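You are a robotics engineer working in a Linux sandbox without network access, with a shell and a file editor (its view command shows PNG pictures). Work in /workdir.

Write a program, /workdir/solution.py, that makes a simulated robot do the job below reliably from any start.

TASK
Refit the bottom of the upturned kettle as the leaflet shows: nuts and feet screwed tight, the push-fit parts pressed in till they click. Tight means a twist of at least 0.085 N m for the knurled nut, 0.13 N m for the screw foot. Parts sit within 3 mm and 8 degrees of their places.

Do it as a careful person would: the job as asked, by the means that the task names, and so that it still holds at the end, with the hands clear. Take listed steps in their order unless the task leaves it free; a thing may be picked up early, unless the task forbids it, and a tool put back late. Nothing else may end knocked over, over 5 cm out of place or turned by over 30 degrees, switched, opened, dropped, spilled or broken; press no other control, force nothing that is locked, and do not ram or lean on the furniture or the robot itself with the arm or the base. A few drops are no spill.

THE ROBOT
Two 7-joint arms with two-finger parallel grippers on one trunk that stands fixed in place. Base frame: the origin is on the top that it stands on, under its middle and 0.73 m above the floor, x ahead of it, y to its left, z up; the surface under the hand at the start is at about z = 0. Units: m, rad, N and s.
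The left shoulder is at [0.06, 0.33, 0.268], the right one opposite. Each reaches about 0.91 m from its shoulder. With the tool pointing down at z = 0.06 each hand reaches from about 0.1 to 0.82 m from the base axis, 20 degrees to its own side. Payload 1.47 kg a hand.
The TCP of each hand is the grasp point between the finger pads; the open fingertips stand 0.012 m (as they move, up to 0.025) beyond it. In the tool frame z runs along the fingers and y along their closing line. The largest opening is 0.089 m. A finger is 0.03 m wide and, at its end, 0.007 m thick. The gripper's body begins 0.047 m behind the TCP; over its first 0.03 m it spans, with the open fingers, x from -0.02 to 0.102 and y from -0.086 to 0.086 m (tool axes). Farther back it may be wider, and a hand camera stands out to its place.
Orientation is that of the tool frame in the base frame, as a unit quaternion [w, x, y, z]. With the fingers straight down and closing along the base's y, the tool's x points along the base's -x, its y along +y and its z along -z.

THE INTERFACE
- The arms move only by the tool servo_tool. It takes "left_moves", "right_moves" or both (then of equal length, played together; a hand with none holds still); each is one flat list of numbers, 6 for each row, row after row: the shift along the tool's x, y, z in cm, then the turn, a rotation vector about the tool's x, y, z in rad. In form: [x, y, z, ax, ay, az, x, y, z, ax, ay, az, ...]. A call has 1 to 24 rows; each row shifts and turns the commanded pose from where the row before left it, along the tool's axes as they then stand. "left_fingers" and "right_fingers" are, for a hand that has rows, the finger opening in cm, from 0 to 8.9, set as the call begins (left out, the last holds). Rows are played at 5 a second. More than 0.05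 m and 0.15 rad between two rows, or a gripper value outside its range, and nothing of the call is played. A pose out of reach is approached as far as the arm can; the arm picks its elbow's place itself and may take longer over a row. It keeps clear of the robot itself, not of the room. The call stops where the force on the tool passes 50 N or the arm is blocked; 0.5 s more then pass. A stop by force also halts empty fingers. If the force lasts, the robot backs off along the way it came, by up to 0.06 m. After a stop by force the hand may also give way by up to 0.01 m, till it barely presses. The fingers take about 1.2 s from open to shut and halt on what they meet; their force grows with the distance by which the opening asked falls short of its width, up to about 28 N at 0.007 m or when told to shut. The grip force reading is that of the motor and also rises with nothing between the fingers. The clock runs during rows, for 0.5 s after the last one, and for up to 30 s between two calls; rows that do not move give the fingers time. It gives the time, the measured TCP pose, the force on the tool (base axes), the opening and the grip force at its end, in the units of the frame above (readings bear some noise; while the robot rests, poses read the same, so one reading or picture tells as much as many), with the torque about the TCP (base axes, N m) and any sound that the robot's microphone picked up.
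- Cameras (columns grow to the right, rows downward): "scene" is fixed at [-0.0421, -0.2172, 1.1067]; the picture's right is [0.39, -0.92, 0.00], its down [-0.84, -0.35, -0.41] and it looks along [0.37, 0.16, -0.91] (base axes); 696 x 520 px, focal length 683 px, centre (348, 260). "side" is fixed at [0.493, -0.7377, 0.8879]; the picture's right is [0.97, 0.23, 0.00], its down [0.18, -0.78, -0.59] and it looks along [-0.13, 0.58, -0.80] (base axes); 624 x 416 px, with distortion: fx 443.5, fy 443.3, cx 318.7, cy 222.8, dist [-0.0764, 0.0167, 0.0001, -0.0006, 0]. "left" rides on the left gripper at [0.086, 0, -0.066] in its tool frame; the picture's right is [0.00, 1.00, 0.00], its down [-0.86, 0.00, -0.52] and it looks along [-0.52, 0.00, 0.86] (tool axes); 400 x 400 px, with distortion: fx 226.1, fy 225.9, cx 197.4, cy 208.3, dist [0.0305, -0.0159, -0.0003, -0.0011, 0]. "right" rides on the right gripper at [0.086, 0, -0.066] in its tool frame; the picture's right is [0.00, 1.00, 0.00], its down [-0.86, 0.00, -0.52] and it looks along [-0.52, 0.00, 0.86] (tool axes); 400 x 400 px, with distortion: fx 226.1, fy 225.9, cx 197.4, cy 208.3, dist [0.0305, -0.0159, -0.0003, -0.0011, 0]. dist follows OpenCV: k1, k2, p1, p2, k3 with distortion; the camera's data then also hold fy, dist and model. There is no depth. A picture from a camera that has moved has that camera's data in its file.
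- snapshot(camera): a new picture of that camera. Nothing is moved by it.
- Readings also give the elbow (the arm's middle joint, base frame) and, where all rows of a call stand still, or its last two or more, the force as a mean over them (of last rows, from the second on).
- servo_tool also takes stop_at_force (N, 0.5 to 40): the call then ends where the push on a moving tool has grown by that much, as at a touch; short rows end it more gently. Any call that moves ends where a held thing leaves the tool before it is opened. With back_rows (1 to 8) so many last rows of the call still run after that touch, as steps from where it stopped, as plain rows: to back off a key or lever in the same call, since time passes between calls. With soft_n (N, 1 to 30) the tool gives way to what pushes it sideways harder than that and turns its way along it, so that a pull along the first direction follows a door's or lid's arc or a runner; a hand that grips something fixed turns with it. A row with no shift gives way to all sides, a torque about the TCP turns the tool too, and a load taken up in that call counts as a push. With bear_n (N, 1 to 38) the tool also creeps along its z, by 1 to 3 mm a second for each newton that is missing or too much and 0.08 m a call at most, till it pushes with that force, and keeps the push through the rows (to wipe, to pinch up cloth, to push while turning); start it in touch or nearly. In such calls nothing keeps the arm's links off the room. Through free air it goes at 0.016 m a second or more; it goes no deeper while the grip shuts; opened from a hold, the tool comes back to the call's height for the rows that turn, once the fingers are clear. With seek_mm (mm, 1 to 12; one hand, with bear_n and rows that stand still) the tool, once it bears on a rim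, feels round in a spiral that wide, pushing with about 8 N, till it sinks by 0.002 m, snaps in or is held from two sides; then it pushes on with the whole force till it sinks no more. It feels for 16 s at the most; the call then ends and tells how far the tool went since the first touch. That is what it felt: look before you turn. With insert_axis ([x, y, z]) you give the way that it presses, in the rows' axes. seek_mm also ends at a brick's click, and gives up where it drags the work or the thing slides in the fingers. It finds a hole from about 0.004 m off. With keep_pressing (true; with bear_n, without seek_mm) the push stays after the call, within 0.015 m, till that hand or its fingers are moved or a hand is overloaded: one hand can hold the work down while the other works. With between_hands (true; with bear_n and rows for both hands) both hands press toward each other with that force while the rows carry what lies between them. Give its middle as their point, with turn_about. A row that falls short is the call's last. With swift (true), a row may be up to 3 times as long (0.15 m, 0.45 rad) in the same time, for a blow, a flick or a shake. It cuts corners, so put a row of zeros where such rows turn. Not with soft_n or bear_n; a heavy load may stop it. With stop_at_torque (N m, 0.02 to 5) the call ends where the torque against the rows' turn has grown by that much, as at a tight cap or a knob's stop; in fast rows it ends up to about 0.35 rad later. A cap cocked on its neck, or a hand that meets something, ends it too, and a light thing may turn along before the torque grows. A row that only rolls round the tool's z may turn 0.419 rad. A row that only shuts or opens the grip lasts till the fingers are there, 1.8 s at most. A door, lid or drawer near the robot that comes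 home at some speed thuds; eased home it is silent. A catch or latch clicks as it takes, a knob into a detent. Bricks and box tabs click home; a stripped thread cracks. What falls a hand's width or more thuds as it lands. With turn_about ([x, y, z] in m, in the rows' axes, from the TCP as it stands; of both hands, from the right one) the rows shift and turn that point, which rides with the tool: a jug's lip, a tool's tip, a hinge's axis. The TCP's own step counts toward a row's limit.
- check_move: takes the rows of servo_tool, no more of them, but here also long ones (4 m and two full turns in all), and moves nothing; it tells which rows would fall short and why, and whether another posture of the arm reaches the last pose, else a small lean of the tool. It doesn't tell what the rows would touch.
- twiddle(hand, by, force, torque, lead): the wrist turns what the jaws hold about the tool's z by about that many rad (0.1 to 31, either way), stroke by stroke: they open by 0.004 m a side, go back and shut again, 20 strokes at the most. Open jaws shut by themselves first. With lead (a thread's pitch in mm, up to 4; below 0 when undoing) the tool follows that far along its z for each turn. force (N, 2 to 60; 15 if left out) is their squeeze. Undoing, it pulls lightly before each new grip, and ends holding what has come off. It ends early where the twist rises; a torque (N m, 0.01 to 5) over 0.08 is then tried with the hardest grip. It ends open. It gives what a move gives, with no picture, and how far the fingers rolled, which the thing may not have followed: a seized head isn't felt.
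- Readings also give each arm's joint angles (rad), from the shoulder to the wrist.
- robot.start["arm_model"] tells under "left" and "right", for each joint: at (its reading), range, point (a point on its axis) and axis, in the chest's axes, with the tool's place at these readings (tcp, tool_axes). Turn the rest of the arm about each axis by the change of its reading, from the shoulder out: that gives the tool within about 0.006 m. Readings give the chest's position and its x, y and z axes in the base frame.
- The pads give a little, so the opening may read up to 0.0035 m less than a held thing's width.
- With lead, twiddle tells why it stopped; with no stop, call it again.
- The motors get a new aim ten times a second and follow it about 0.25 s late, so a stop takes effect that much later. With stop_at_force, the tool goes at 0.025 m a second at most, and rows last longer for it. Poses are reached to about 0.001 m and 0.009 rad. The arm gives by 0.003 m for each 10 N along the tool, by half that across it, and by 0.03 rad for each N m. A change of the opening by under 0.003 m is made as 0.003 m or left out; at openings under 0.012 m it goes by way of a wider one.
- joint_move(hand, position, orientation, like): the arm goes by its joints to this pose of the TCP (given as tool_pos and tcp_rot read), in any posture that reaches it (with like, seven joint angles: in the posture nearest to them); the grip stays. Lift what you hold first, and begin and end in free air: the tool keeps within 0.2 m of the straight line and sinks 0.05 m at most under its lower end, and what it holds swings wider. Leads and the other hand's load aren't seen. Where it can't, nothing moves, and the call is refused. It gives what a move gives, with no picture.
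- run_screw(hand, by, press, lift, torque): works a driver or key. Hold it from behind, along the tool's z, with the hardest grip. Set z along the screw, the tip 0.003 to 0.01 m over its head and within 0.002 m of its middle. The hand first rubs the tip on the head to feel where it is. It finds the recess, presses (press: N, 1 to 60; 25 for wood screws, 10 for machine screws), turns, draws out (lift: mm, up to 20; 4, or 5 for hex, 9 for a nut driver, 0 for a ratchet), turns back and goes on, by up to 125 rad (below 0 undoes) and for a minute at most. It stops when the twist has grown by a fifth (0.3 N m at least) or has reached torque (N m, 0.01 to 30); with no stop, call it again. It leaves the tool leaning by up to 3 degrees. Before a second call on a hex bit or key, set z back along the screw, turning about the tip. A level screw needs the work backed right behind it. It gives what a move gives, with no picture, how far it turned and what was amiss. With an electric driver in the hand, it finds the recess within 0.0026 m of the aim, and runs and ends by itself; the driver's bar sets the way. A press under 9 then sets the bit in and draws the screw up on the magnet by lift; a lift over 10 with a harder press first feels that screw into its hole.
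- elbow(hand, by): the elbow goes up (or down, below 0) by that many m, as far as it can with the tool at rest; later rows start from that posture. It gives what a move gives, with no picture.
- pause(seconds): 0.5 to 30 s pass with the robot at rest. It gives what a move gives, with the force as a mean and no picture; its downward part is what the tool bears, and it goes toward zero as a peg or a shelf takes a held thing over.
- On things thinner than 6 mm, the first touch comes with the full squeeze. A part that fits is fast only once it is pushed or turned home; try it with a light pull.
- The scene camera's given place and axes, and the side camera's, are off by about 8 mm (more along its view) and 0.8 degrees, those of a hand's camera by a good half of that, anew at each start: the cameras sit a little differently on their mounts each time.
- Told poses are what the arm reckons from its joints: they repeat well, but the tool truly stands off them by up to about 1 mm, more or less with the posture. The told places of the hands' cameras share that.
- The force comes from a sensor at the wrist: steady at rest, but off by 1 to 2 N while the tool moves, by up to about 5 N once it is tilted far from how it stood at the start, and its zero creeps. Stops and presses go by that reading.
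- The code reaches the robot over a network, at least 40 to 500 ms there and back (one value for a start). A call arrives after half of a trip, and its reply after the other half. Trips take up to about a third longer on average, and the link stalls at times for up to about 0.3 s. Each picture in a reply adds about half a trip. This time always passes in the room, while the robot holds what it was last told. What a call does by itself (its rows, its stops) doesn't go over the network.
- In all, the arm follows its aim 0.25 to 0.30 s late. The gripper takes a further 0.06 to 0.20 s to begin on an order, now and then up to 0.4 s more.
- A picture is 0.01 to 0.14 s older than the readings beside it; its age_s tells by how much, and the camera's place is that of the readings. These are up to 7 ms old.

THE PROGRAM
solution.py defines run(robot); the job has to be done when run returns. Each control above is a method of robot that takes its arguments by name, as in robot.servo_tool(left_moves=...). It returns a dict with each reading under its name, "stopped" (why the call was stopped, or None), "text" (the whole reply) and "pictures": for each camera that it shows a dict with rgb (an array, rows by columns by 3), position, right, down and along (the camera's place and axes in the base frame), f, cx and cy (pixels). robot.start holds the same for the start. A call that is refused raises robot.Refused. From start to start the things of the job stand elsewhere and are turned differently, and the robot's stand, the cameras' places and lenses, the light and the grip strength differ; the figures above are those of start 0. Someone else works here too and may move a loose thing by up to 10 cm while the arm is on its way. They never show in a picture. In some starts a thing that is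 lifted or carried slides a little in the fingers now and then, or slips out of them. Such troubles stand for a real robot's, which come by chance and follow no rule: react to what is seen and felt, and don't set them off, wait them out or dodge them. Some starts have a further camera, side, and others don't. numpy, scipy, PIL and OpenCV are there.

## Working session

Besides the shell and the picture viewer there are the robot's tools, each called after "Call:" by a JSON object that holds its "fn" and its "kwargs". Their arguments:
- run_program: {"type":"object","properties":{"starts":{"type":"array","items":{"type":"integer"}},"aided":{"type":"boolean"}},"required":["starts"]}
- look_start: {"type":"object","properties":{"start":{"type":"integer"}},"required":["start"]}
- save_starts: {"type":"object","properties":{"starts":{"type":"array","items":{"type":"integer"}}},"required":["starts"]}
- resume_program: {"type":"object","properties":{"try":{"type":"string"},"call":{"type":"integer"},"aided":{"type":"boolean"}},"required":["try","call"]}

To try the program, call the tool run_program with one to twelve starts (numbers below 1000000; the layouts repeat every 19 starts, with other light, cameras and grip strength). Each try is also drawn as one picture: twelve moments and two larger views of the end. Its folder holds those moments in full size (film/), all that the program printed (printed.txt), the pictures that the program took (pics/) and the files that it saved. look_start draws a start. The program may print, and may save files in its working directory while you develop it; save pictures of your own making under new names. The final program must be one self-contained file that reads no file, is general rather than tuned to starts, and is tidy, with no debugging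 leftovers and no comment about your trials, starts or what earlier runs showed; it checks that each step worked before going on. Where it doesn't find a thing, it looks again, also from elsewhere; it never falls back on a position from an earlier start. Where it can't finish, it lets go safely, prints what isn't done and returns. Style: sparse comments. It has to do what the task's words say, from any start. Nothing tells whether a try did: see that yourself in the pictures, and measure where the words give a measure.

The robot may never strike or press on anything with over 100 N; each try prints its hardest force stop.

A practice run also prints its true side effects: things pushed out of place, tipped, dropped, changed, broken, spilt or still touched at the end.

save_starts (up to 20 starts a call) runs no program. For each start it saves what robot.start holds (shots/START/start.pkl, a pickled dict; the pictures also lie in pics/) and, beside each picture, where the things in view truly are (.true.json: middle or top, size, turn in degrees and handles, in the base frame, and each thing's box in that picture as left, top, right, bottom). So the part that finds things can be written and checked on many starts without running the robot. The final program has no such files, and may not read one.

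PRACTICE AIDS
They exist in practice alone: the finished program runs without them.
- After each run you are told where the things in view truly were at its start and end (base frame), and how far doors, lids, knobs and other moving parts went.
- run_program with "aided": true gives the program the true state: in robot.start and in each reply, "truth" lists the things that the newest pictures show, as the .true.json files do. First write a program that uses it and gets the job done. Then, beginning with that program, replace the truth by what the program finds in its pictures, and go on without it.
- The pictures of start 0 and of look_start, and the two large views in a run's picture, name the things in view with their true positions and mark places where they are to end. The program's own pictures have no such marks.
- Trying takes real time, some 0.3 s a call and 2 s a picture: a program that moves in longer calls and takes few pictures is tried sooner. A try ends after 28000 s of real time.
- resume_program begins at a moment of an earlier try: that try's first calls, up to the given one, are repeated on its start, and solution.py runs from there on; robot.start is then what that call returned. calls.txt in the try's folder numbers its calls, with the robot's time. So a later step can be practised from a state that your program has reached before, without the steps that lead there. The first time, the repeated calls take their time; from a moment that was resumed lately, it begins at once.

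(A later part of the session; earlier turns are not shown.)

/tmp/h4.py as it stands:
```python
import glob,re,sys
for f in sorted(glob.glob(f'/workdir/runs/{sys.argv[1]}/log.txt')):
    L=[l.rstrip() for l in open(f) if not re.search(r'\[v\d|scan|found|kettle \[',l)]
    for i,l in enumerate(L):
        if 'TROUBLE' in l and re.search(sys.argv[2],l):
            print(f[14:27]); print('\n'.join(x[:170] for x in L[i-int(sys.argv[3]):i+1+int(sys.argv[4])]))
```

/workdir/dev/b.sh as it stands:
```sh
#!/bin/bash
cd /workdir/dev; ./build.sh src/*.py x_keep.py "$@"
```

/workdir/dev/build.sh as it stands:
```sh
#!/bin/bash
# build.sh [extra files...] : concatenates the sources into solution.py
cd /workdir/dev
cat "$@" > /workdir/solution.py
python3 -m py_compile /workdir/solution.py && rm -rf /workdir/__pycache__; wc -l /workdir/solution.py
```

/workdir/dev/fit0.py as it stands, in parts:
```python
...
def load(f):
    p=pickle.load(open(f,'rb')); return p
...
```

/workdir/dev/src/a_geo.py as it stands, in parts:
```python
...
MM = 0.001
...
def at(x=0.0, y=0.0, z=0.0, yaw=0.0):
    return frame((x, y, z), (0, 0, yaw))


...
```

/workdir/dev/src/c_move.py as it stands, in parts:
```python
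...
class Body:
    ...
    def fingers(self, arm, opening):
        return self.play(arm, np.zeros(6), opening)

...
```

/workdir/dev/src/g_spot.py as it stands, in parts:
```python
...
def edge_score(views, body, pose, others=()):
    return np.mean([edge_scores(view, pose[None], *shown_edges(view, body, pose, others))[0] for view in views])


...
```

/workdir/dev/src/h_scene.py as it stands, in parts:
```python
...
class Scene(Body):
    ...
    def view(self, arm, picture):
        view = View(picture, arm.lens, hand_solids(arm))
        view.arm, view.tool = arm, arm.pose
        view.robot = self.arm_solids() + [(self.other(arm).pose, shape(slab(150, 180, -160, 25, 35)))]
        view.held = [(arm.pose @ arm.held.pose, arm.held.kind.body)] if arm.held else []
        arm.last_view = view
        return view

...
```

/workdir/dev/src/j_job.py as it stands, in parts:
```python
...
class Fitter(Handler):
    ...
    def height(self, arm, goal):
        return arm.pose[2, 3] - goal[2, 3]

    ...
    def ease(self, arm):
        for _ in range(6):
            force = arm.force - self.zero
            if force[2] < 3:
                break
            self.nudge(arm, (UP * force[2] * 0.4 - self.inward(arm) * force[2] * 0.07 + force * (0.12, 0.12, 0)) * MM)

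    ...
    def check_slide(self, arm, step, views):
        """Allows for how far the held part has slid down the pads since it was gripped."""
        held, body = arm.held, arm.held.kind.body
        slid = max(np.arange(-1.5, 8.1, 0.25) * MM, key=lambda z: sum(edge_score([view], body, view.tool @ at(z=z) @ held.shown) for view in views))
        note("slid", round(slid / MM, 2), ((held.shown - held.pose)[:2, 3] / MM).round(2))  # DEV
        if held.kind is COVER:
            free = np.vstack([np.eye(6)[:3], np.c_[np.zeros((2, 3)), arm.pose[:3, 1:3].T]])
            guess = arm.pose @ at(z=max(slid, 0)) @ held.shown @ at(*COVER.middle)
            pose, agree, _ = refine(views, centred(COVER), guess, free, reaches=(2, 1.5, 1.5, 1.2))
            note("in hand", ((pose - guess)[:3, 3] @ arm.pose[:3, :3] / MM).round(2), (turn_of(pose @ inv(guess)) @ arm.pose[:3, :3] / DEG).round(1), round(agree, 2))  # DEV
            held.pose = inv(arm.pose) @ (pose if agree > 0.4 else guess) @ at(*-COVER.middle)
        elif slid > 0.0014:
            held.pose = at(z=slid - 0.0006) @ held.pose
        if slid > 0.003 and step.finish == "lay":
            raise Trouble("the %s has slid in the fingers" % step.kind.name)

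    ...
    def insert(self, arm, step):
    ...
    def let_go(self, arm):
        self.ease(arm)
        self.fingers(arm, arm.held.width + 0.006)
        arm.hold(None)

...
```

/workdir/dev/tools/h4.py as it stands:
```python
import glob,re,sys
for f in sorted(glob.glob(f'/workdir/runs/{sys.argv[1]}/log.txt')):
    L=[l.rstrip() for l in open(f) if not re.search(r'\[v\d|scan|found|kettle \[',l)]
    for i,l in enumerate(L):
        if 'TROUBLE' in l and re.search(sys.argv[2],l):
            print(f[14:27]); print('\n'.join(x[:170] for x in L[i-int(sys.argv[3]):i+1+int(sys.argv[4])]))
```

```bash
cd /workdir && cat /tmp/bash_jobs.1000/51409932de07/stdout; cat > /tmp/u3.py <<'E'
import pickle,numpy as np,collections,sys
jobs,R=pickle.load(open('/tmp/sag3.pkl','rb'))
sags=np.arange(-6,8.1,0.25)
tr=np.array([np.mean([r[4][2] for r in rs])-ref[4][2] for ref,rs in jobs]); kinds=np.array([j[0][2] for j in jobs])
ok=np.array([not j[0][0].startswith('041') for j in jobs])
big=np.abs(tr)>2.2
print(len(tr),(big&ok).sum())
for name,f in (('sum',lambda s:s.mean(0)),('min',lambda s:s.min(0)),('geo',lambda s:np.exp(np.log(s+1e-3).mean(0)))):
  for pen in (0,0.01,0.02,0.03,0.04,0.06):
    e=np.array([sags[(f(s)*(1-pen*np.maximum(np.abs(sags)-0.5,0))).argmax()] for xy,s in R])
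    c=np.where(np.abs(e)>1.4,e-0.6*np.sign(e),0)
    err=np.abs(c-tr)
    print(name,pen,'false>1.4',((np.abs(e)>1.4)&(np.abs(tr)<1)&ok).sum(),'false>3',((np.abs(e)>3)&(np.abs(tr)<1.5)&ok).sum(),'miss',((err>2)&big&ok).sum(),'err>2.5',((err>2.5)&ok).sum())
f=lambda s:s.min(0); pen=0.02
e=np.array([sags[(f(s)*(1-pen*np.maximum(np.abs(sags)-0.5,0))).argmax()] for xy,s in R])
for i in np.flatnonzero(ok&((np.abs(e)>2)|big)): print(jobs[i][0][:3],round(tr[i],1),e[i],sags[R[i][1].argmax(1)],R[i][0].round(1))
E
python3 /tmp/u3.py
```

```text
1075 1017.105123758316
1075 25
sum 0 false>1.4 22 false>3 1 miss 4 err>2.5 2
sum 0.01 false>1.4 14 false>3 0 miss 5 err>2.5 1
sum 0.02 false>1.4 13 false>3 0 miss 5 err>2.5 2
sum 0.03 false>1.4 12 false>3 0 miss 6 err>2.5 2
sum 0.04 false>1.4 11 false>3 0 miss 7 err>2.5 2
sum 0.06 false>1.4 8 false>3 0 miss 10 err>2.5 4
min 0 false>1.4 23 false>3 1 miss 4 err>2.5 2
min 0.01 false>1.4 20 false>3 0 miss 4 err>2.5 1
min 0.02 false>1.4 16 false>3 0 miss 4 err>2.5 1
min 0.03 false>1.4 14 false>3 0 miss 5 err>2.5 2
min 0.04 false>1.4 13 false>3 0 miss 6 err>2.5 2
min 0.06 false>1.4 9 false>3 0 miss 9 err>2.5 3
geo 0 false>1.4 19 false>3 0 miss 4 err>2.5 1
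geo 0.01 false>1.4 16 false>3 0 miss 5 err>2.5 1
geo 0.02 false>1.4 12 false>3 0 miss 5 err>2.5 1
geo 0.03 false>1.4 12 false>3 0 miss 5 err>2.5 2
geo 0.04 false>1.4 11 false>3 0 miss 7 err>2.5 2
geo 0.06 false>1.4 8 false>3 0 miss 10 err>2.5 4
('040_start78', 84, 'coupler seal') 3.5 2.5 [3.   2.25] [-0.5  0.3  0. ]
('040_start79', 130, 'switch arm') 3.7 3.75 [3.75 4.  ] [-0.  -0.3  0. ]
('040_start84', 118, 'bottom cover') 4.1 3.75 [3.75] [ 0.  -0.2  0. ]
('040_start92', 97, 'switch arm') 2.4 1.75 [1.75 2.  ] [ 0.  -0.2 -0. ]
('040_start92', 103, 'bottom cover') 2.9 2.25 [2.25] [0.8 0.  0. ]
('055_start114', 89, 'coupler seal') 3.9 2.5 [2.5  2.25] [ 0.  -0.5  0. ]
('055_start116', 90, 'switch arm') 3.6 0.5 [ 0.75 -2.  ] [-0.  0.  0.]
('055_start120', 81, 'coupler seal') 4.1 2.75 [2.75 3.5 ] [ 0.  1. -0.]
('055_start121', 96, 'coupler seal') 3.1 2.25 [2.75 2.  ] [-0.   0.2 -0. ]
('055_start121', 120, 'screw foot') -2.3 -2.25 [-2.   -2.25] [-0.3  1.5  0. ]
('055_start122', 126, 'switch arm') 3.4 2.5 [2.5  2.25] [ 0.  -0.7  0. ]
('058_start132', 94, 'coupler seal') 3.2 1.5 [1.25 1.75] [0.  0.2 0. ]
('058_start137', 116, 'switch arm') 2.3 2.0 [2.25 2.25] [-0.5  0.5 -0. ]
('061_start138', 130, 'vent cap') 2.5 2.5 [2.5  1.75] [ 0.5 -0.3  0. ]
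('061_start144', 24, 'thermal cut-out') 2.7 1.75 [4.   1.75] [-1.  -0.3  0. ]
('061_start145', 22, 'thermal cut-out') 3.4 4.0 [4.25 4.25] [-1.5  0.   0. ]
('061_start145', 69, 'kettle control') 2.8 2.5 [2.5 4. ] [-0.7 -0.5  0. ]
('061_start145', 87, 'coupler seal') 2.3 0.5 [0.75 1.75] [ 0.2  1.5 -0. ]
('061_start150', 25, 'thermal cut-out') 3.8 3.25 [4.   3.25] [-0.7  0.   0. ]
('061_start152', 83, 'coupler seal') 2.7 3.0 [3.25 2.25] [-0.5  0.5  0. ]
('061_start152', 99, 'bottom cover') 5.5 5.25 [5.5] [-0.3  0.2  0. ]
('061_start155', 94, 'coupler seal') 3.2 2.25 [2.5  1.75] [0.  1.5 0. ]
('066_start152', 65, 'pilot light') -0.2 2.25 [2.75 2.5 ] [-2.   0.5  0. ]
('066_start154', 81, 'coupler seal') 4.1 2.75 [3. 3.] [0.  0.5 0. ]
('066_start159', 134, 'screw foot') 0.0 -2.5 [-1.5 -2.5] [ 1.  0. -0.]
('066_start160', 138, 'screw foot') -4.0 -3.5 [-3.5  -3.75] [-0.5  0.8  0. ]
('066_start166', 73, 'kettle control') 2.2 1.5 [1.75 1.75] [-0.2  0.2 -0. ]
```

```bash
cd /workdir && sed -n 272,315p dev/src/j_job.py; cat dev/src/c_move.py
```

```text
        self.play(arm, [(0, 0, 25 * down, 0, 0, way * turn) for way in (1, -1, -1, 1)])

    def twist_down(self, arm, goal, height, forces, turn=0.1):
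        """Works a snug round part down to a height."""
        for most in forces:
            if self.height(arm, goal) < height or self.clicks:
                return
            self.press(arm, most)
            note("work", most, ((arm.pose - goal)[:3, 3] / MM).round(2), (arm.force - self.zero).round(1))  # DEV
            if self.height(arm, goal) > height and not self.clicks:
                self.wiggle(arm, 0.0007, turn)

    def let_go(self, arm):
        self.ease(arm)
        self.fingers(arm, arm.held.width + 0.006)
        arm.hold(None)

    def draws_off(self, arm, height):
        """Draws the held part off its guide. The kettle is light, so a part that sticks is set back instead."""
        self.ease(arm)
        low = arm.pose
        for rise in np.arange(0.004, height + 0.01, 0.005):
            self.slide(arm, moved(low, UP * rise), step=0.002, rest=3)
            note("draw", round(rise / MM), (arm.force - self.zero).round(1))  # DEV
            if (arm.force - self.zero)[2] < -2:
                self.slide(arm, low, step=0.002)
                return False
        return True

    def take_back(self, arm, step, fault):
        if self.draws_off(arm, step.meets):
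            raise Trouble("the %s %s" % (step.kind.name, fault))
        self.let_go(arm)
        raise Lost("the %s %s, and sticks" % (step.kind.name, fault))

    def regrip(self, arm, step, held, height):
        """Takes hold again of a part that stands so high over its seat; returns the tool's pose at the seat."""
        self.slide(arm, moved(arm.pose, UP * 0.03))
        self.fingers(arm, held.width + 0.007)
        plan = self.seat_plan(arm, step, held)
        self.go(arm, plan.hover, plan.posture)
        grip = moved(plan.goal, UP * max(height, 0))
        if self.slide(arm, grip, step=0.005, stop_at_force=5)["stopped"] and apart(arm.pose, grip) > 0.002:
            raise Lost("the %s stands askew" % step.kind.name)


# ---------------------------------------------------------------- moving

TABLE = (at(), shape(slab(4000, 4000, -100, 0)))
CAMERA_STAND = [
    (at(), shape(disc(104, 0, 48), disc(70, 0, 80), slab(170, 60, 72, 108, x=-2))),
    (frame((-0.005, 0, 0.09), (0, -17 * DEG, 0)), shape(slab(60, 50, 0, 900)))]
TRAVEL_GAP = 14 * MM


class Body:
    """The two arms, and what they have to keep clear of."""

    def __init__(self, robot):
        self.robot = robot
        self.arms = [Arm(name, robot.start) for name in ("left", "right")]
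        self.room = list(CAMERA_STAND)
        self.random = np.random.default_rng(1)
        self.clicks = self.knocks = 0
        self.read(robot.start)

    def read(self, reply):
        self.reply = reply
        self.clicks += "snap" in str(reply.get("heard"))
        for arm in self.arms:
            w, x, y, z = reply[arm.name + "_tcp_rot"]
            arm.pose = at(*reply[arm.name + "_tool_pos"])
            arm.pose[:3, :3] = Rotation.from_quat([x, y, z, w]).as_matrix()
            arm.q = np.array(reply[arm.name + "_joint angles"])
            arm.opening = float(np.clip(reply[arm.name + "_gripper_width"], 0, 0.0889))
            arm.force = np.array(reply[arm.name + "_ft_force"])
            arm.torque = np.array(reply[arm.name + "_torque"])

    def call(self, control, **arguments):
        self.read(getattr(self.robot, control)(**arguments))
        called(self, control, arguments)  # DEV
        return self.reply

    def other(self, arm):
        return self.arms[arm is self.arms[0]]

    def solids(self):
        return [TABLE]

    def hand_gap(self, arm, poses, opening):
        balls = np.vstack([finger_balls(opening, fine=False), palm_balls(opening), arm.load])
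        return clearance(self.room + self.solids(), carry(poses, balls[:, :3]), balls[:, 3])

    def gaps(self, arm, Q, opening=None, now=False):
        """Clearance of the links and of the hand with its load; the other arm is as now, or parked."""
        opening = arm.opening if opening is None else opening
        chain = arm.chain(Q)
        links = arm.link_centres(chain)
        balls = np.vstack([finger_balls(opening, fine=False), palm_balls(opening), arm.load[::4]])
        tools = chain[:, 7] @ arm.rest
        hand = carry(tools, balls[:, :3])
        wary = arm.radii + (0.012 + 0.008 * self.knocks) * np.isin(LINKS[:, 0], (3, 4, 5))
        link_gap = np.minimum(clearance(self.room, links[:, 5:], wary[5:]), clearance(self.solids(), links[:, 5:], arm.radii[5:]))

        other = self.other(arm)
        chain = other.chain(np.array([other.q if now or other.parking is None else other.parking]))
        theirs = np.vstack([other.link_centres(chain)[0], carry(chain[0, 7] @ other.rest, [(0, 0, -0.09), (0, 0, -0.03), *other.load[:, :3]])])
        their_radii = np.r_[other.radii, 0.115, 0.09, other.load[:, 3] + 0.01]
        mine = np.concatenate([links, hand], 1)
        radii = np.r_[arm.radii, balls[:, 3]]
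        across = size(mine[:, 5:, None] - theirs) - radii[5:, None] - their_radii
        own = size(mine[:, 18:, None] - mine[:, None, :8]) - radii[18:, None] - radii[:8]
        wrist = size(hand[:, :, None] - links[:, None, 14:20]) - balls[:, 3, None] - arm.radii[14:20]
        link_gap = np.minimum(link_gap, np.minimum(across.min((1, 2)) - 0.005, own.min((1, 2)) + 0.005))
        return np.minimum(link_gap, wrist.min((1, 2)) + 0.02), self.hand_gap(arm, tools, opening)

    def postures(self, arm, goals, opening=None, follow=None):
        """For each tool pose the best posture and its cost; follow holds poses to go on to from there."""
        seeds = [arm.seeds(T) for T in goals]
        owner = np.repeat(np.arange(len(goals)), [len(s) for s in seeds])
        Q, good = arm.solve(np.array(goals)[owner], np.vstack(seeds))
        Q, owner = Q[good], owner[good]
        best, costs = np.zeros((len(goals), 7)), np.full(len(goals), np.inf)
        if not len(Q):
            return best, costs
        cost = self.strain(arm, Q, opening)
        for poses in follow or []:
            onward, good = arm.solve(np.array(poses)[owner], Q, 5)
            good &= np.abs(onward - Q).max(1) < 0.7
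            cost = np.where(good, np.maximum(cost, self.strain(arm, onward, opening)), np.inf)
        cost = cost + 0.12 * size((Q - arm.q) * (1, 1, 1, 1, 1, 1, 0.5))
        for i in np.argsort(-cost):
            best[owner[i]], costs[owner[i]] = Q[i], cost[i]
        return best, costs

    def strain(self, arm, Q, opening):
        gap = np.concatenate([self.gaps(arm, Q[i:i + 100], opening)[0] for i in range(0, len(Q), 100)])
        cost = (0.15 * Q[:, 2] ** 2 + 0.12 * Q[:, 4] ** 2 + 3 * np.maximum(np.abs(Q[:, 4]) - 2, 0) + 60 * np.maximum(0.05 - gap, 0)
                + 8 * np.maximum(0.35 - arm.slack(Q), 0) + 3 * np.maximum(0.8 - Q[:, 3], 0)
                + 4 * np.maximum(0.35 - np.abs(Q[:, 5]), 0) + 2.5 * np.maximum(np.abs(Q[:, 0] + Q[:, 2] - 0.25) - 1, 0))
        return np.where(gap > 0.016, cost, np.inf)

    def route(self, arm, goal, wide=0):
        """Postures to pass on the way to a goal posture: the shortest way through a small road map."""
        ends = np.array([arm.q, goal])
        poses, seeds = [], []
        for q, T in zip(ends, arm.tool(ends)):
            aside = self.random.normal(0, 0.02, (4, 3))
            for step in [UP * rise for rise in (0.04, 0.1, 0.18, 0.27)] + [*(aside + UP * 0.06), -0.04 * T[:3, 2], -0.1 * T[:3, 2]]:
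                poses.append(moved(T, step))
                seeds.append(q)
        for share in np.linspace(0, 1, 36):
            q = arm.q + (goal - arm.q) * share + self.random.normal(0, 0.25, 7)
            inward = self.random.uniform(-0.2, 1.3) if self.random.random() < 0.5 else q[0] + q[2]
            bearing, reach = -arm.side * inward, self.random.uniform(0.26, 0.5)
            place = arm.base + (reach * np.cos(bearing), reach * np.sin(bearing), self.random.uniform(0.28, 0.42))
            poses.append(at(*place) @ DOWN)
            seeds.append((inward - q[2], -0.3, q[2], 2.2, 0, 1.2, 0))
        Q, good = arm.solve(np.array(poses), seeds)
        Q[-36:, 6] = np.linspace(arm.q[6], goal[6], 36)
        Q = Q[good]
        wrists = Q[self.random.integers(len(Q), size=wide)]
        wrists[:, 4:] = arm.q[4:] + (goal - arm.q)[4:] * self.random.random((wide, 3))
        Q = np.vstack([Q, wrists])
        nodes = np.vstack([ends, Q[np.minimum(*self.gaps(arm, Q, now=True)) > TRAVEL_GAP]])
        length = np.abs(nodes[:, None] - nodes).max(-1) + 0.3 * size(nodes[:, None] - nodes) + 0.7
        checked = set()
        while True:
            total, before = csgraph.dijkstra(length, indices=0, return_predecessors=True)
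            if not np.isfinite(total[1]):
                return nodes[:0]
            way = [1]
            while way[0]:
                way.insert(0, before[way[0]])
            for leg in zip(way, way[1:]):
                if leg not in checked and not self.passable(arm, *nodes[list(leg)]):
                    length[leg] = np.inf
                    break
                checked.add(leg)
            else:
                return nodes[way[1:]]

    def passable(self, arm, q0, q1):
        share = np.linspace(0, 1, int(np.abs((q1 - q0) * (1, 1, 1, 1, 0.6, 0.6, 0.3)).max() / 0.035) + 4)[:, None]
        Q = q0 + (q1 - q0) * share
        path = arm.tool(Q)[:, :3, 3]
        lower = min(path[[0, -1], 2])
        if size(path - path[0] - (path[-1] - path[0]) * share).max() > 0.15 or path[:, 2].min() < lower - np.clip(lower - 0.15, 0.006, 0.035):
            return False
        gap = np.minimum(*self.gaps(arm, Q, now=True))
        from_ends = np.minimum(gap[0] + 0.15 * size(path - path[0]), gap[-1] + 0.15 * size(path - path[-1]))
        return bool((gap > np.minimum(TRAVEL_GAP + 0.006, from_ends - 0.003)).all())

    def travel(self, arm, goal, posture=None):
        if posture is None:
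            (posture,), (cost,) = self.postures(arm, [goal])
            if not np.isfinite(cost):
                raise Trouble("out of reach of the %s arm" % arm.name)
        for wide in 0, 0, 30, 60, 90, 120:
            way = self.route(arm, posture, wide)
            for q, T in zip(way, [*arm.tool(way)[:-1], goal]):
                if not self.swing(arm, q, T) or np.abs(arm.q - q).max() > 0.2:
                    break
            if apart(arm.pose, goal) < 0.005 and size(turn_of(inv(arm.pose) @ goal)) < 0.05:
                return
        raise Trouble("no free way for the %s arm" % arm.name)

    def swing(self, arm, q, pose, halvings=2):
        x, y, z, w = Rotation.from_matrix(pose[:3, :3]).as_quat().tolist()
        try:
            reply = self.call("joint_move", hand=arm.name, position=pose[:3, 3].tolist(), orientation=[w, x, y, z], like=q.tolist())
        except self.robot.Refused:
            middle = (arm.q + q) / 2
            return halvings and self.swing(arm, middle, arm.tool(middle[None])[0], halvings - 1) and self.swing(arm, q, pose, halvings - 1)
        if reply["stopped"]:
            self.knocks += 2 if "force" in reply["stopped"] else "blocked" in reply["stopped"]
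            raise (Lost if self.knocks > 3 else Trouble)(reply["stopped"])
        return True

    def slide(self, arm, goal, opening=None, step=0.02, turn=0.12, rest=0, **options):
        """A straight move of the tool from where it is."""
        change = inv(arm.pose) @ goal
        twist = turn_of(change)
        count = int(np.clip(np.ceil(max(size(change[:3, 3]) / step, size(twist) / turn)), 1, 24 - rest))
        rows = [np.r_[100 * change[:3, 3] / count @ spin(*twist * i / count)[:3, :3], twist / count] for i in range(count)]
        return self.play(arm, rows + [np.zeros(6)] * rest, opening, **options)

    def play(self, arm, rows, opening=None, **options):
        options[arm.name + "_moves"] = np.ravel(rows).astype(float).tolist()
        if opening is not None:
            options[arm.name + "_fingers"] = float(np.clip(100 * opening, 0, 8.9))
        return self.call("servo_tool", **options)

    def nudge(self, arm, by):
        return self.play(arm, np.r_[100 * by @ arm.pose[:3, :3], 0, 0, 0])

    def fingers(self, arm, opening):
        return self.play(arm, np.zeros(6), opening)

    def settle(self, arm, goal):
        for _ in range(3):
            if apart(arm.pose, goal) < 0.45 * MM and size(turn_of(inv(arm.pose) @ goal)) < 0.012:
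                break
            self.slide(arm, goal, rest=1)

    def plan_parking(self):
        Q = np.array([(inward, -0.45, 0, 1.35, 0, 2.2, 0) for inward in (0, 0.15, 0.3, 0.5)])
        for arm in self.arms:
            arm.parking = Q[np.argmax(np.minimum(np.minimum(*self.gaps(arm, Q)), 0.04))]

    def park(self, arm):
        if np.abs(arm.q - arm.parking)[:6].max() > 0.2:
            q = np.r_[arm.parking[:6], np.clip(arm.q[6], -1.5, 1.5)]
            self.travel(arm, arm.tool(q[None])[0], q)
```

```bash
cd /workdir && python3 - <<'E'
import sys; sys.path.insert(0,'dev'); from ed import sub
sub('j_job.py',
('''        """Allows for how far the held part has slid down the pads since it was gripped."""
        held, body = arm.held, arm.held.kind.body
        slid = max(np.arange(-1.5, 8.1, 0.25) * MM, key=lambda z: sum(edge_score([view], body, view.tool @ at(z=z) @ held.shown) for view in views))
''','''        """Allows for how far the held part has slid along the pads since it was gripped."""
        held, slides = arm.held, np.arange(-6, 8.1, 0.25) * MM
        scores = [[edge_score([view], held.kind.body, view.tool @ at(z=z) @ held.shown) for z in slides] for view in views]
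        slid = slides[np.prod(np.add(scores, 0.001) * (1 - 18 * np.abs(slides)), 0).argmax()]
'''),
('''        if slid > 0.003 and step.finish == "lay":''','''        if abs(slid) > 0.003 and step.finish in ("lay", "screw"):'''),
('''    def let_go(self, arm):
        self.ease(arm)
        self.fingers(arm, arm.held.width + 0.006)''','''    def let_go(self, arm, play=0.006):
        self.ease(arm)
        self.fingers(arm, arm.held.width + play)'''),
('''(arm.force - self.zero).round(1))  # DEV
        self.let_go(arm)
        for most in 40, 44:''','''(arm.force - self.zero).round(1))  # DEV
        self.let_go(arm, 0.003 if self.height(arm, goal) < -0.002 else 0.006)
        for most in 40, 44:'''))
E
cat >> /tmp/u3.py <<'E'
e=np.array([sags[np.prod((s+0.001)*(1-0.018*np.abs(sags)),0).argmax()] for xy,s in R])
c=np.where(np.abs(e)>1.4,e-0.6*np.sign(e),0); err=np.abs(c-tr)
print('FINAL false>1.4',((np.abs(e)>1.4)&(np.abs(tr)<1)&ok).sum(),'false>3',((np.abs(e)>3)&(np.abs(tr)<1.5)&ok).sum(),'miss',((err>2)&big&ok).sum(),'err>2.5',((err>2.5)&ok).sum())
E
python3 /tmp/u3.py | tail -1; grep -h "clicked" runs/066_*/log.txt runs/061_*/log.txt | sed 's/\[/ /g;s/\]/ /g' | awk '$7<-2' | wc -l;  grep -h "clicked" runs/066_*/log.txt runs/061_*/log.txt | wc -l; python3 dev/tools/h4.py '066_start166' 'kettle control does not' 30 0 | cut -c1-200 | head -24; dev/b.sh
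```

```text
FINAL false>1.4 12 false>3 0 miss 5 err>2.5 1
9
142
066_start166/
  637.1  392 decide 1 False [(1.21, 'pilot light', [0.0, 1.0, 0.0]), (1.08, 'pilot light', [0.0, 1.0, 0.0]), (0.93, 'pilot light', [0.0, 0.0, 1.0])]
  637.1  392 plan pilot light left cost 3.62 3.03 lean 54 [0. 0. 1.] [322.2  75.4   6. ] [0. 1. 0.]
  643.0  395 pick width 11.5 of 12.0 off [ 0.02  0.13 -0.17]
  654.7  402 put [360.  220.   11.2] drop 0.0 lean 36 0.09
  663.1  407 plan pilot light left cost 1.1 0.56 lean 0 final [360.  220.   11.2] [0. 0. 1.]
  666.4  410 decide 1 False [(1.27, 'pilot light', [0.0, 0.0, 1.0]), (1.14, 'pilot light', [0.0, 0.0, 1.0]), (0.83, 'pilot light', [0.0, 1.0, 0.0])]
  666.4  410 plan pilot light left cost 0.96 0.56 lean 0 final [360.  219.9  11.2] [0. 0. 1.]
  675.0  415 pick width 12.0 of 12.0 off [-0.12 -0.21  0.18]
  687.7  425 slid -0.25 [ 0.5 -0.5]
  695.0  430 over [0.71 0.05 9.9 ]
  696.8  431 down [ 0.61 -0.75  4.9 ] limit 3.6
  698.8  433 work 7 [ 0.71 -0.65  5.2 ] [0.1 0.4 5.4]
  701.3  435 work 10 [ 0.71 -1.25  4.6 ] [-1.1  0.2  8.3]
  705.9  439 clicked 1 [ 0.31 -0.75 -1.4 ] [-1.5  2.1 16.7]
  713.5  446 STEP kettle control
  713.5  446 plan kettle control left cost 0.97 0.43 lean 0 final [412.9 122.   14.6] [0. 0. 1.]
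  721.3  451 decide 2 False [(1.23, 'kettle control', [0.0, 0.0, 1.0]), (0.17, 'kettle control', [0.0, 0.0, -1.0])]
  721.3  451 plan kettle control left cost 0.85 0.43 lean 0 final [414.3 120.1  14.6] [0. 0. 1.]
  730.0  456 pick width 22.1 of 21.8 off [ 0.    0.16 -0.07]
  741.0  466 slid 1.75 [-0.25  0.25]
  744.9  468 over [ 0.3  -0.32 13.35]
  746.4  469 down [ 0.5  -0.52 10.75] limit 4.8
  756.0  474 STOPPED stopped in row 3 (left hand): it sank and bears again, or is held from two sides; the commanded pose is now the measured one [0.855, 0.201, 0.023, 1.
2506 /workdir/solution.py
```

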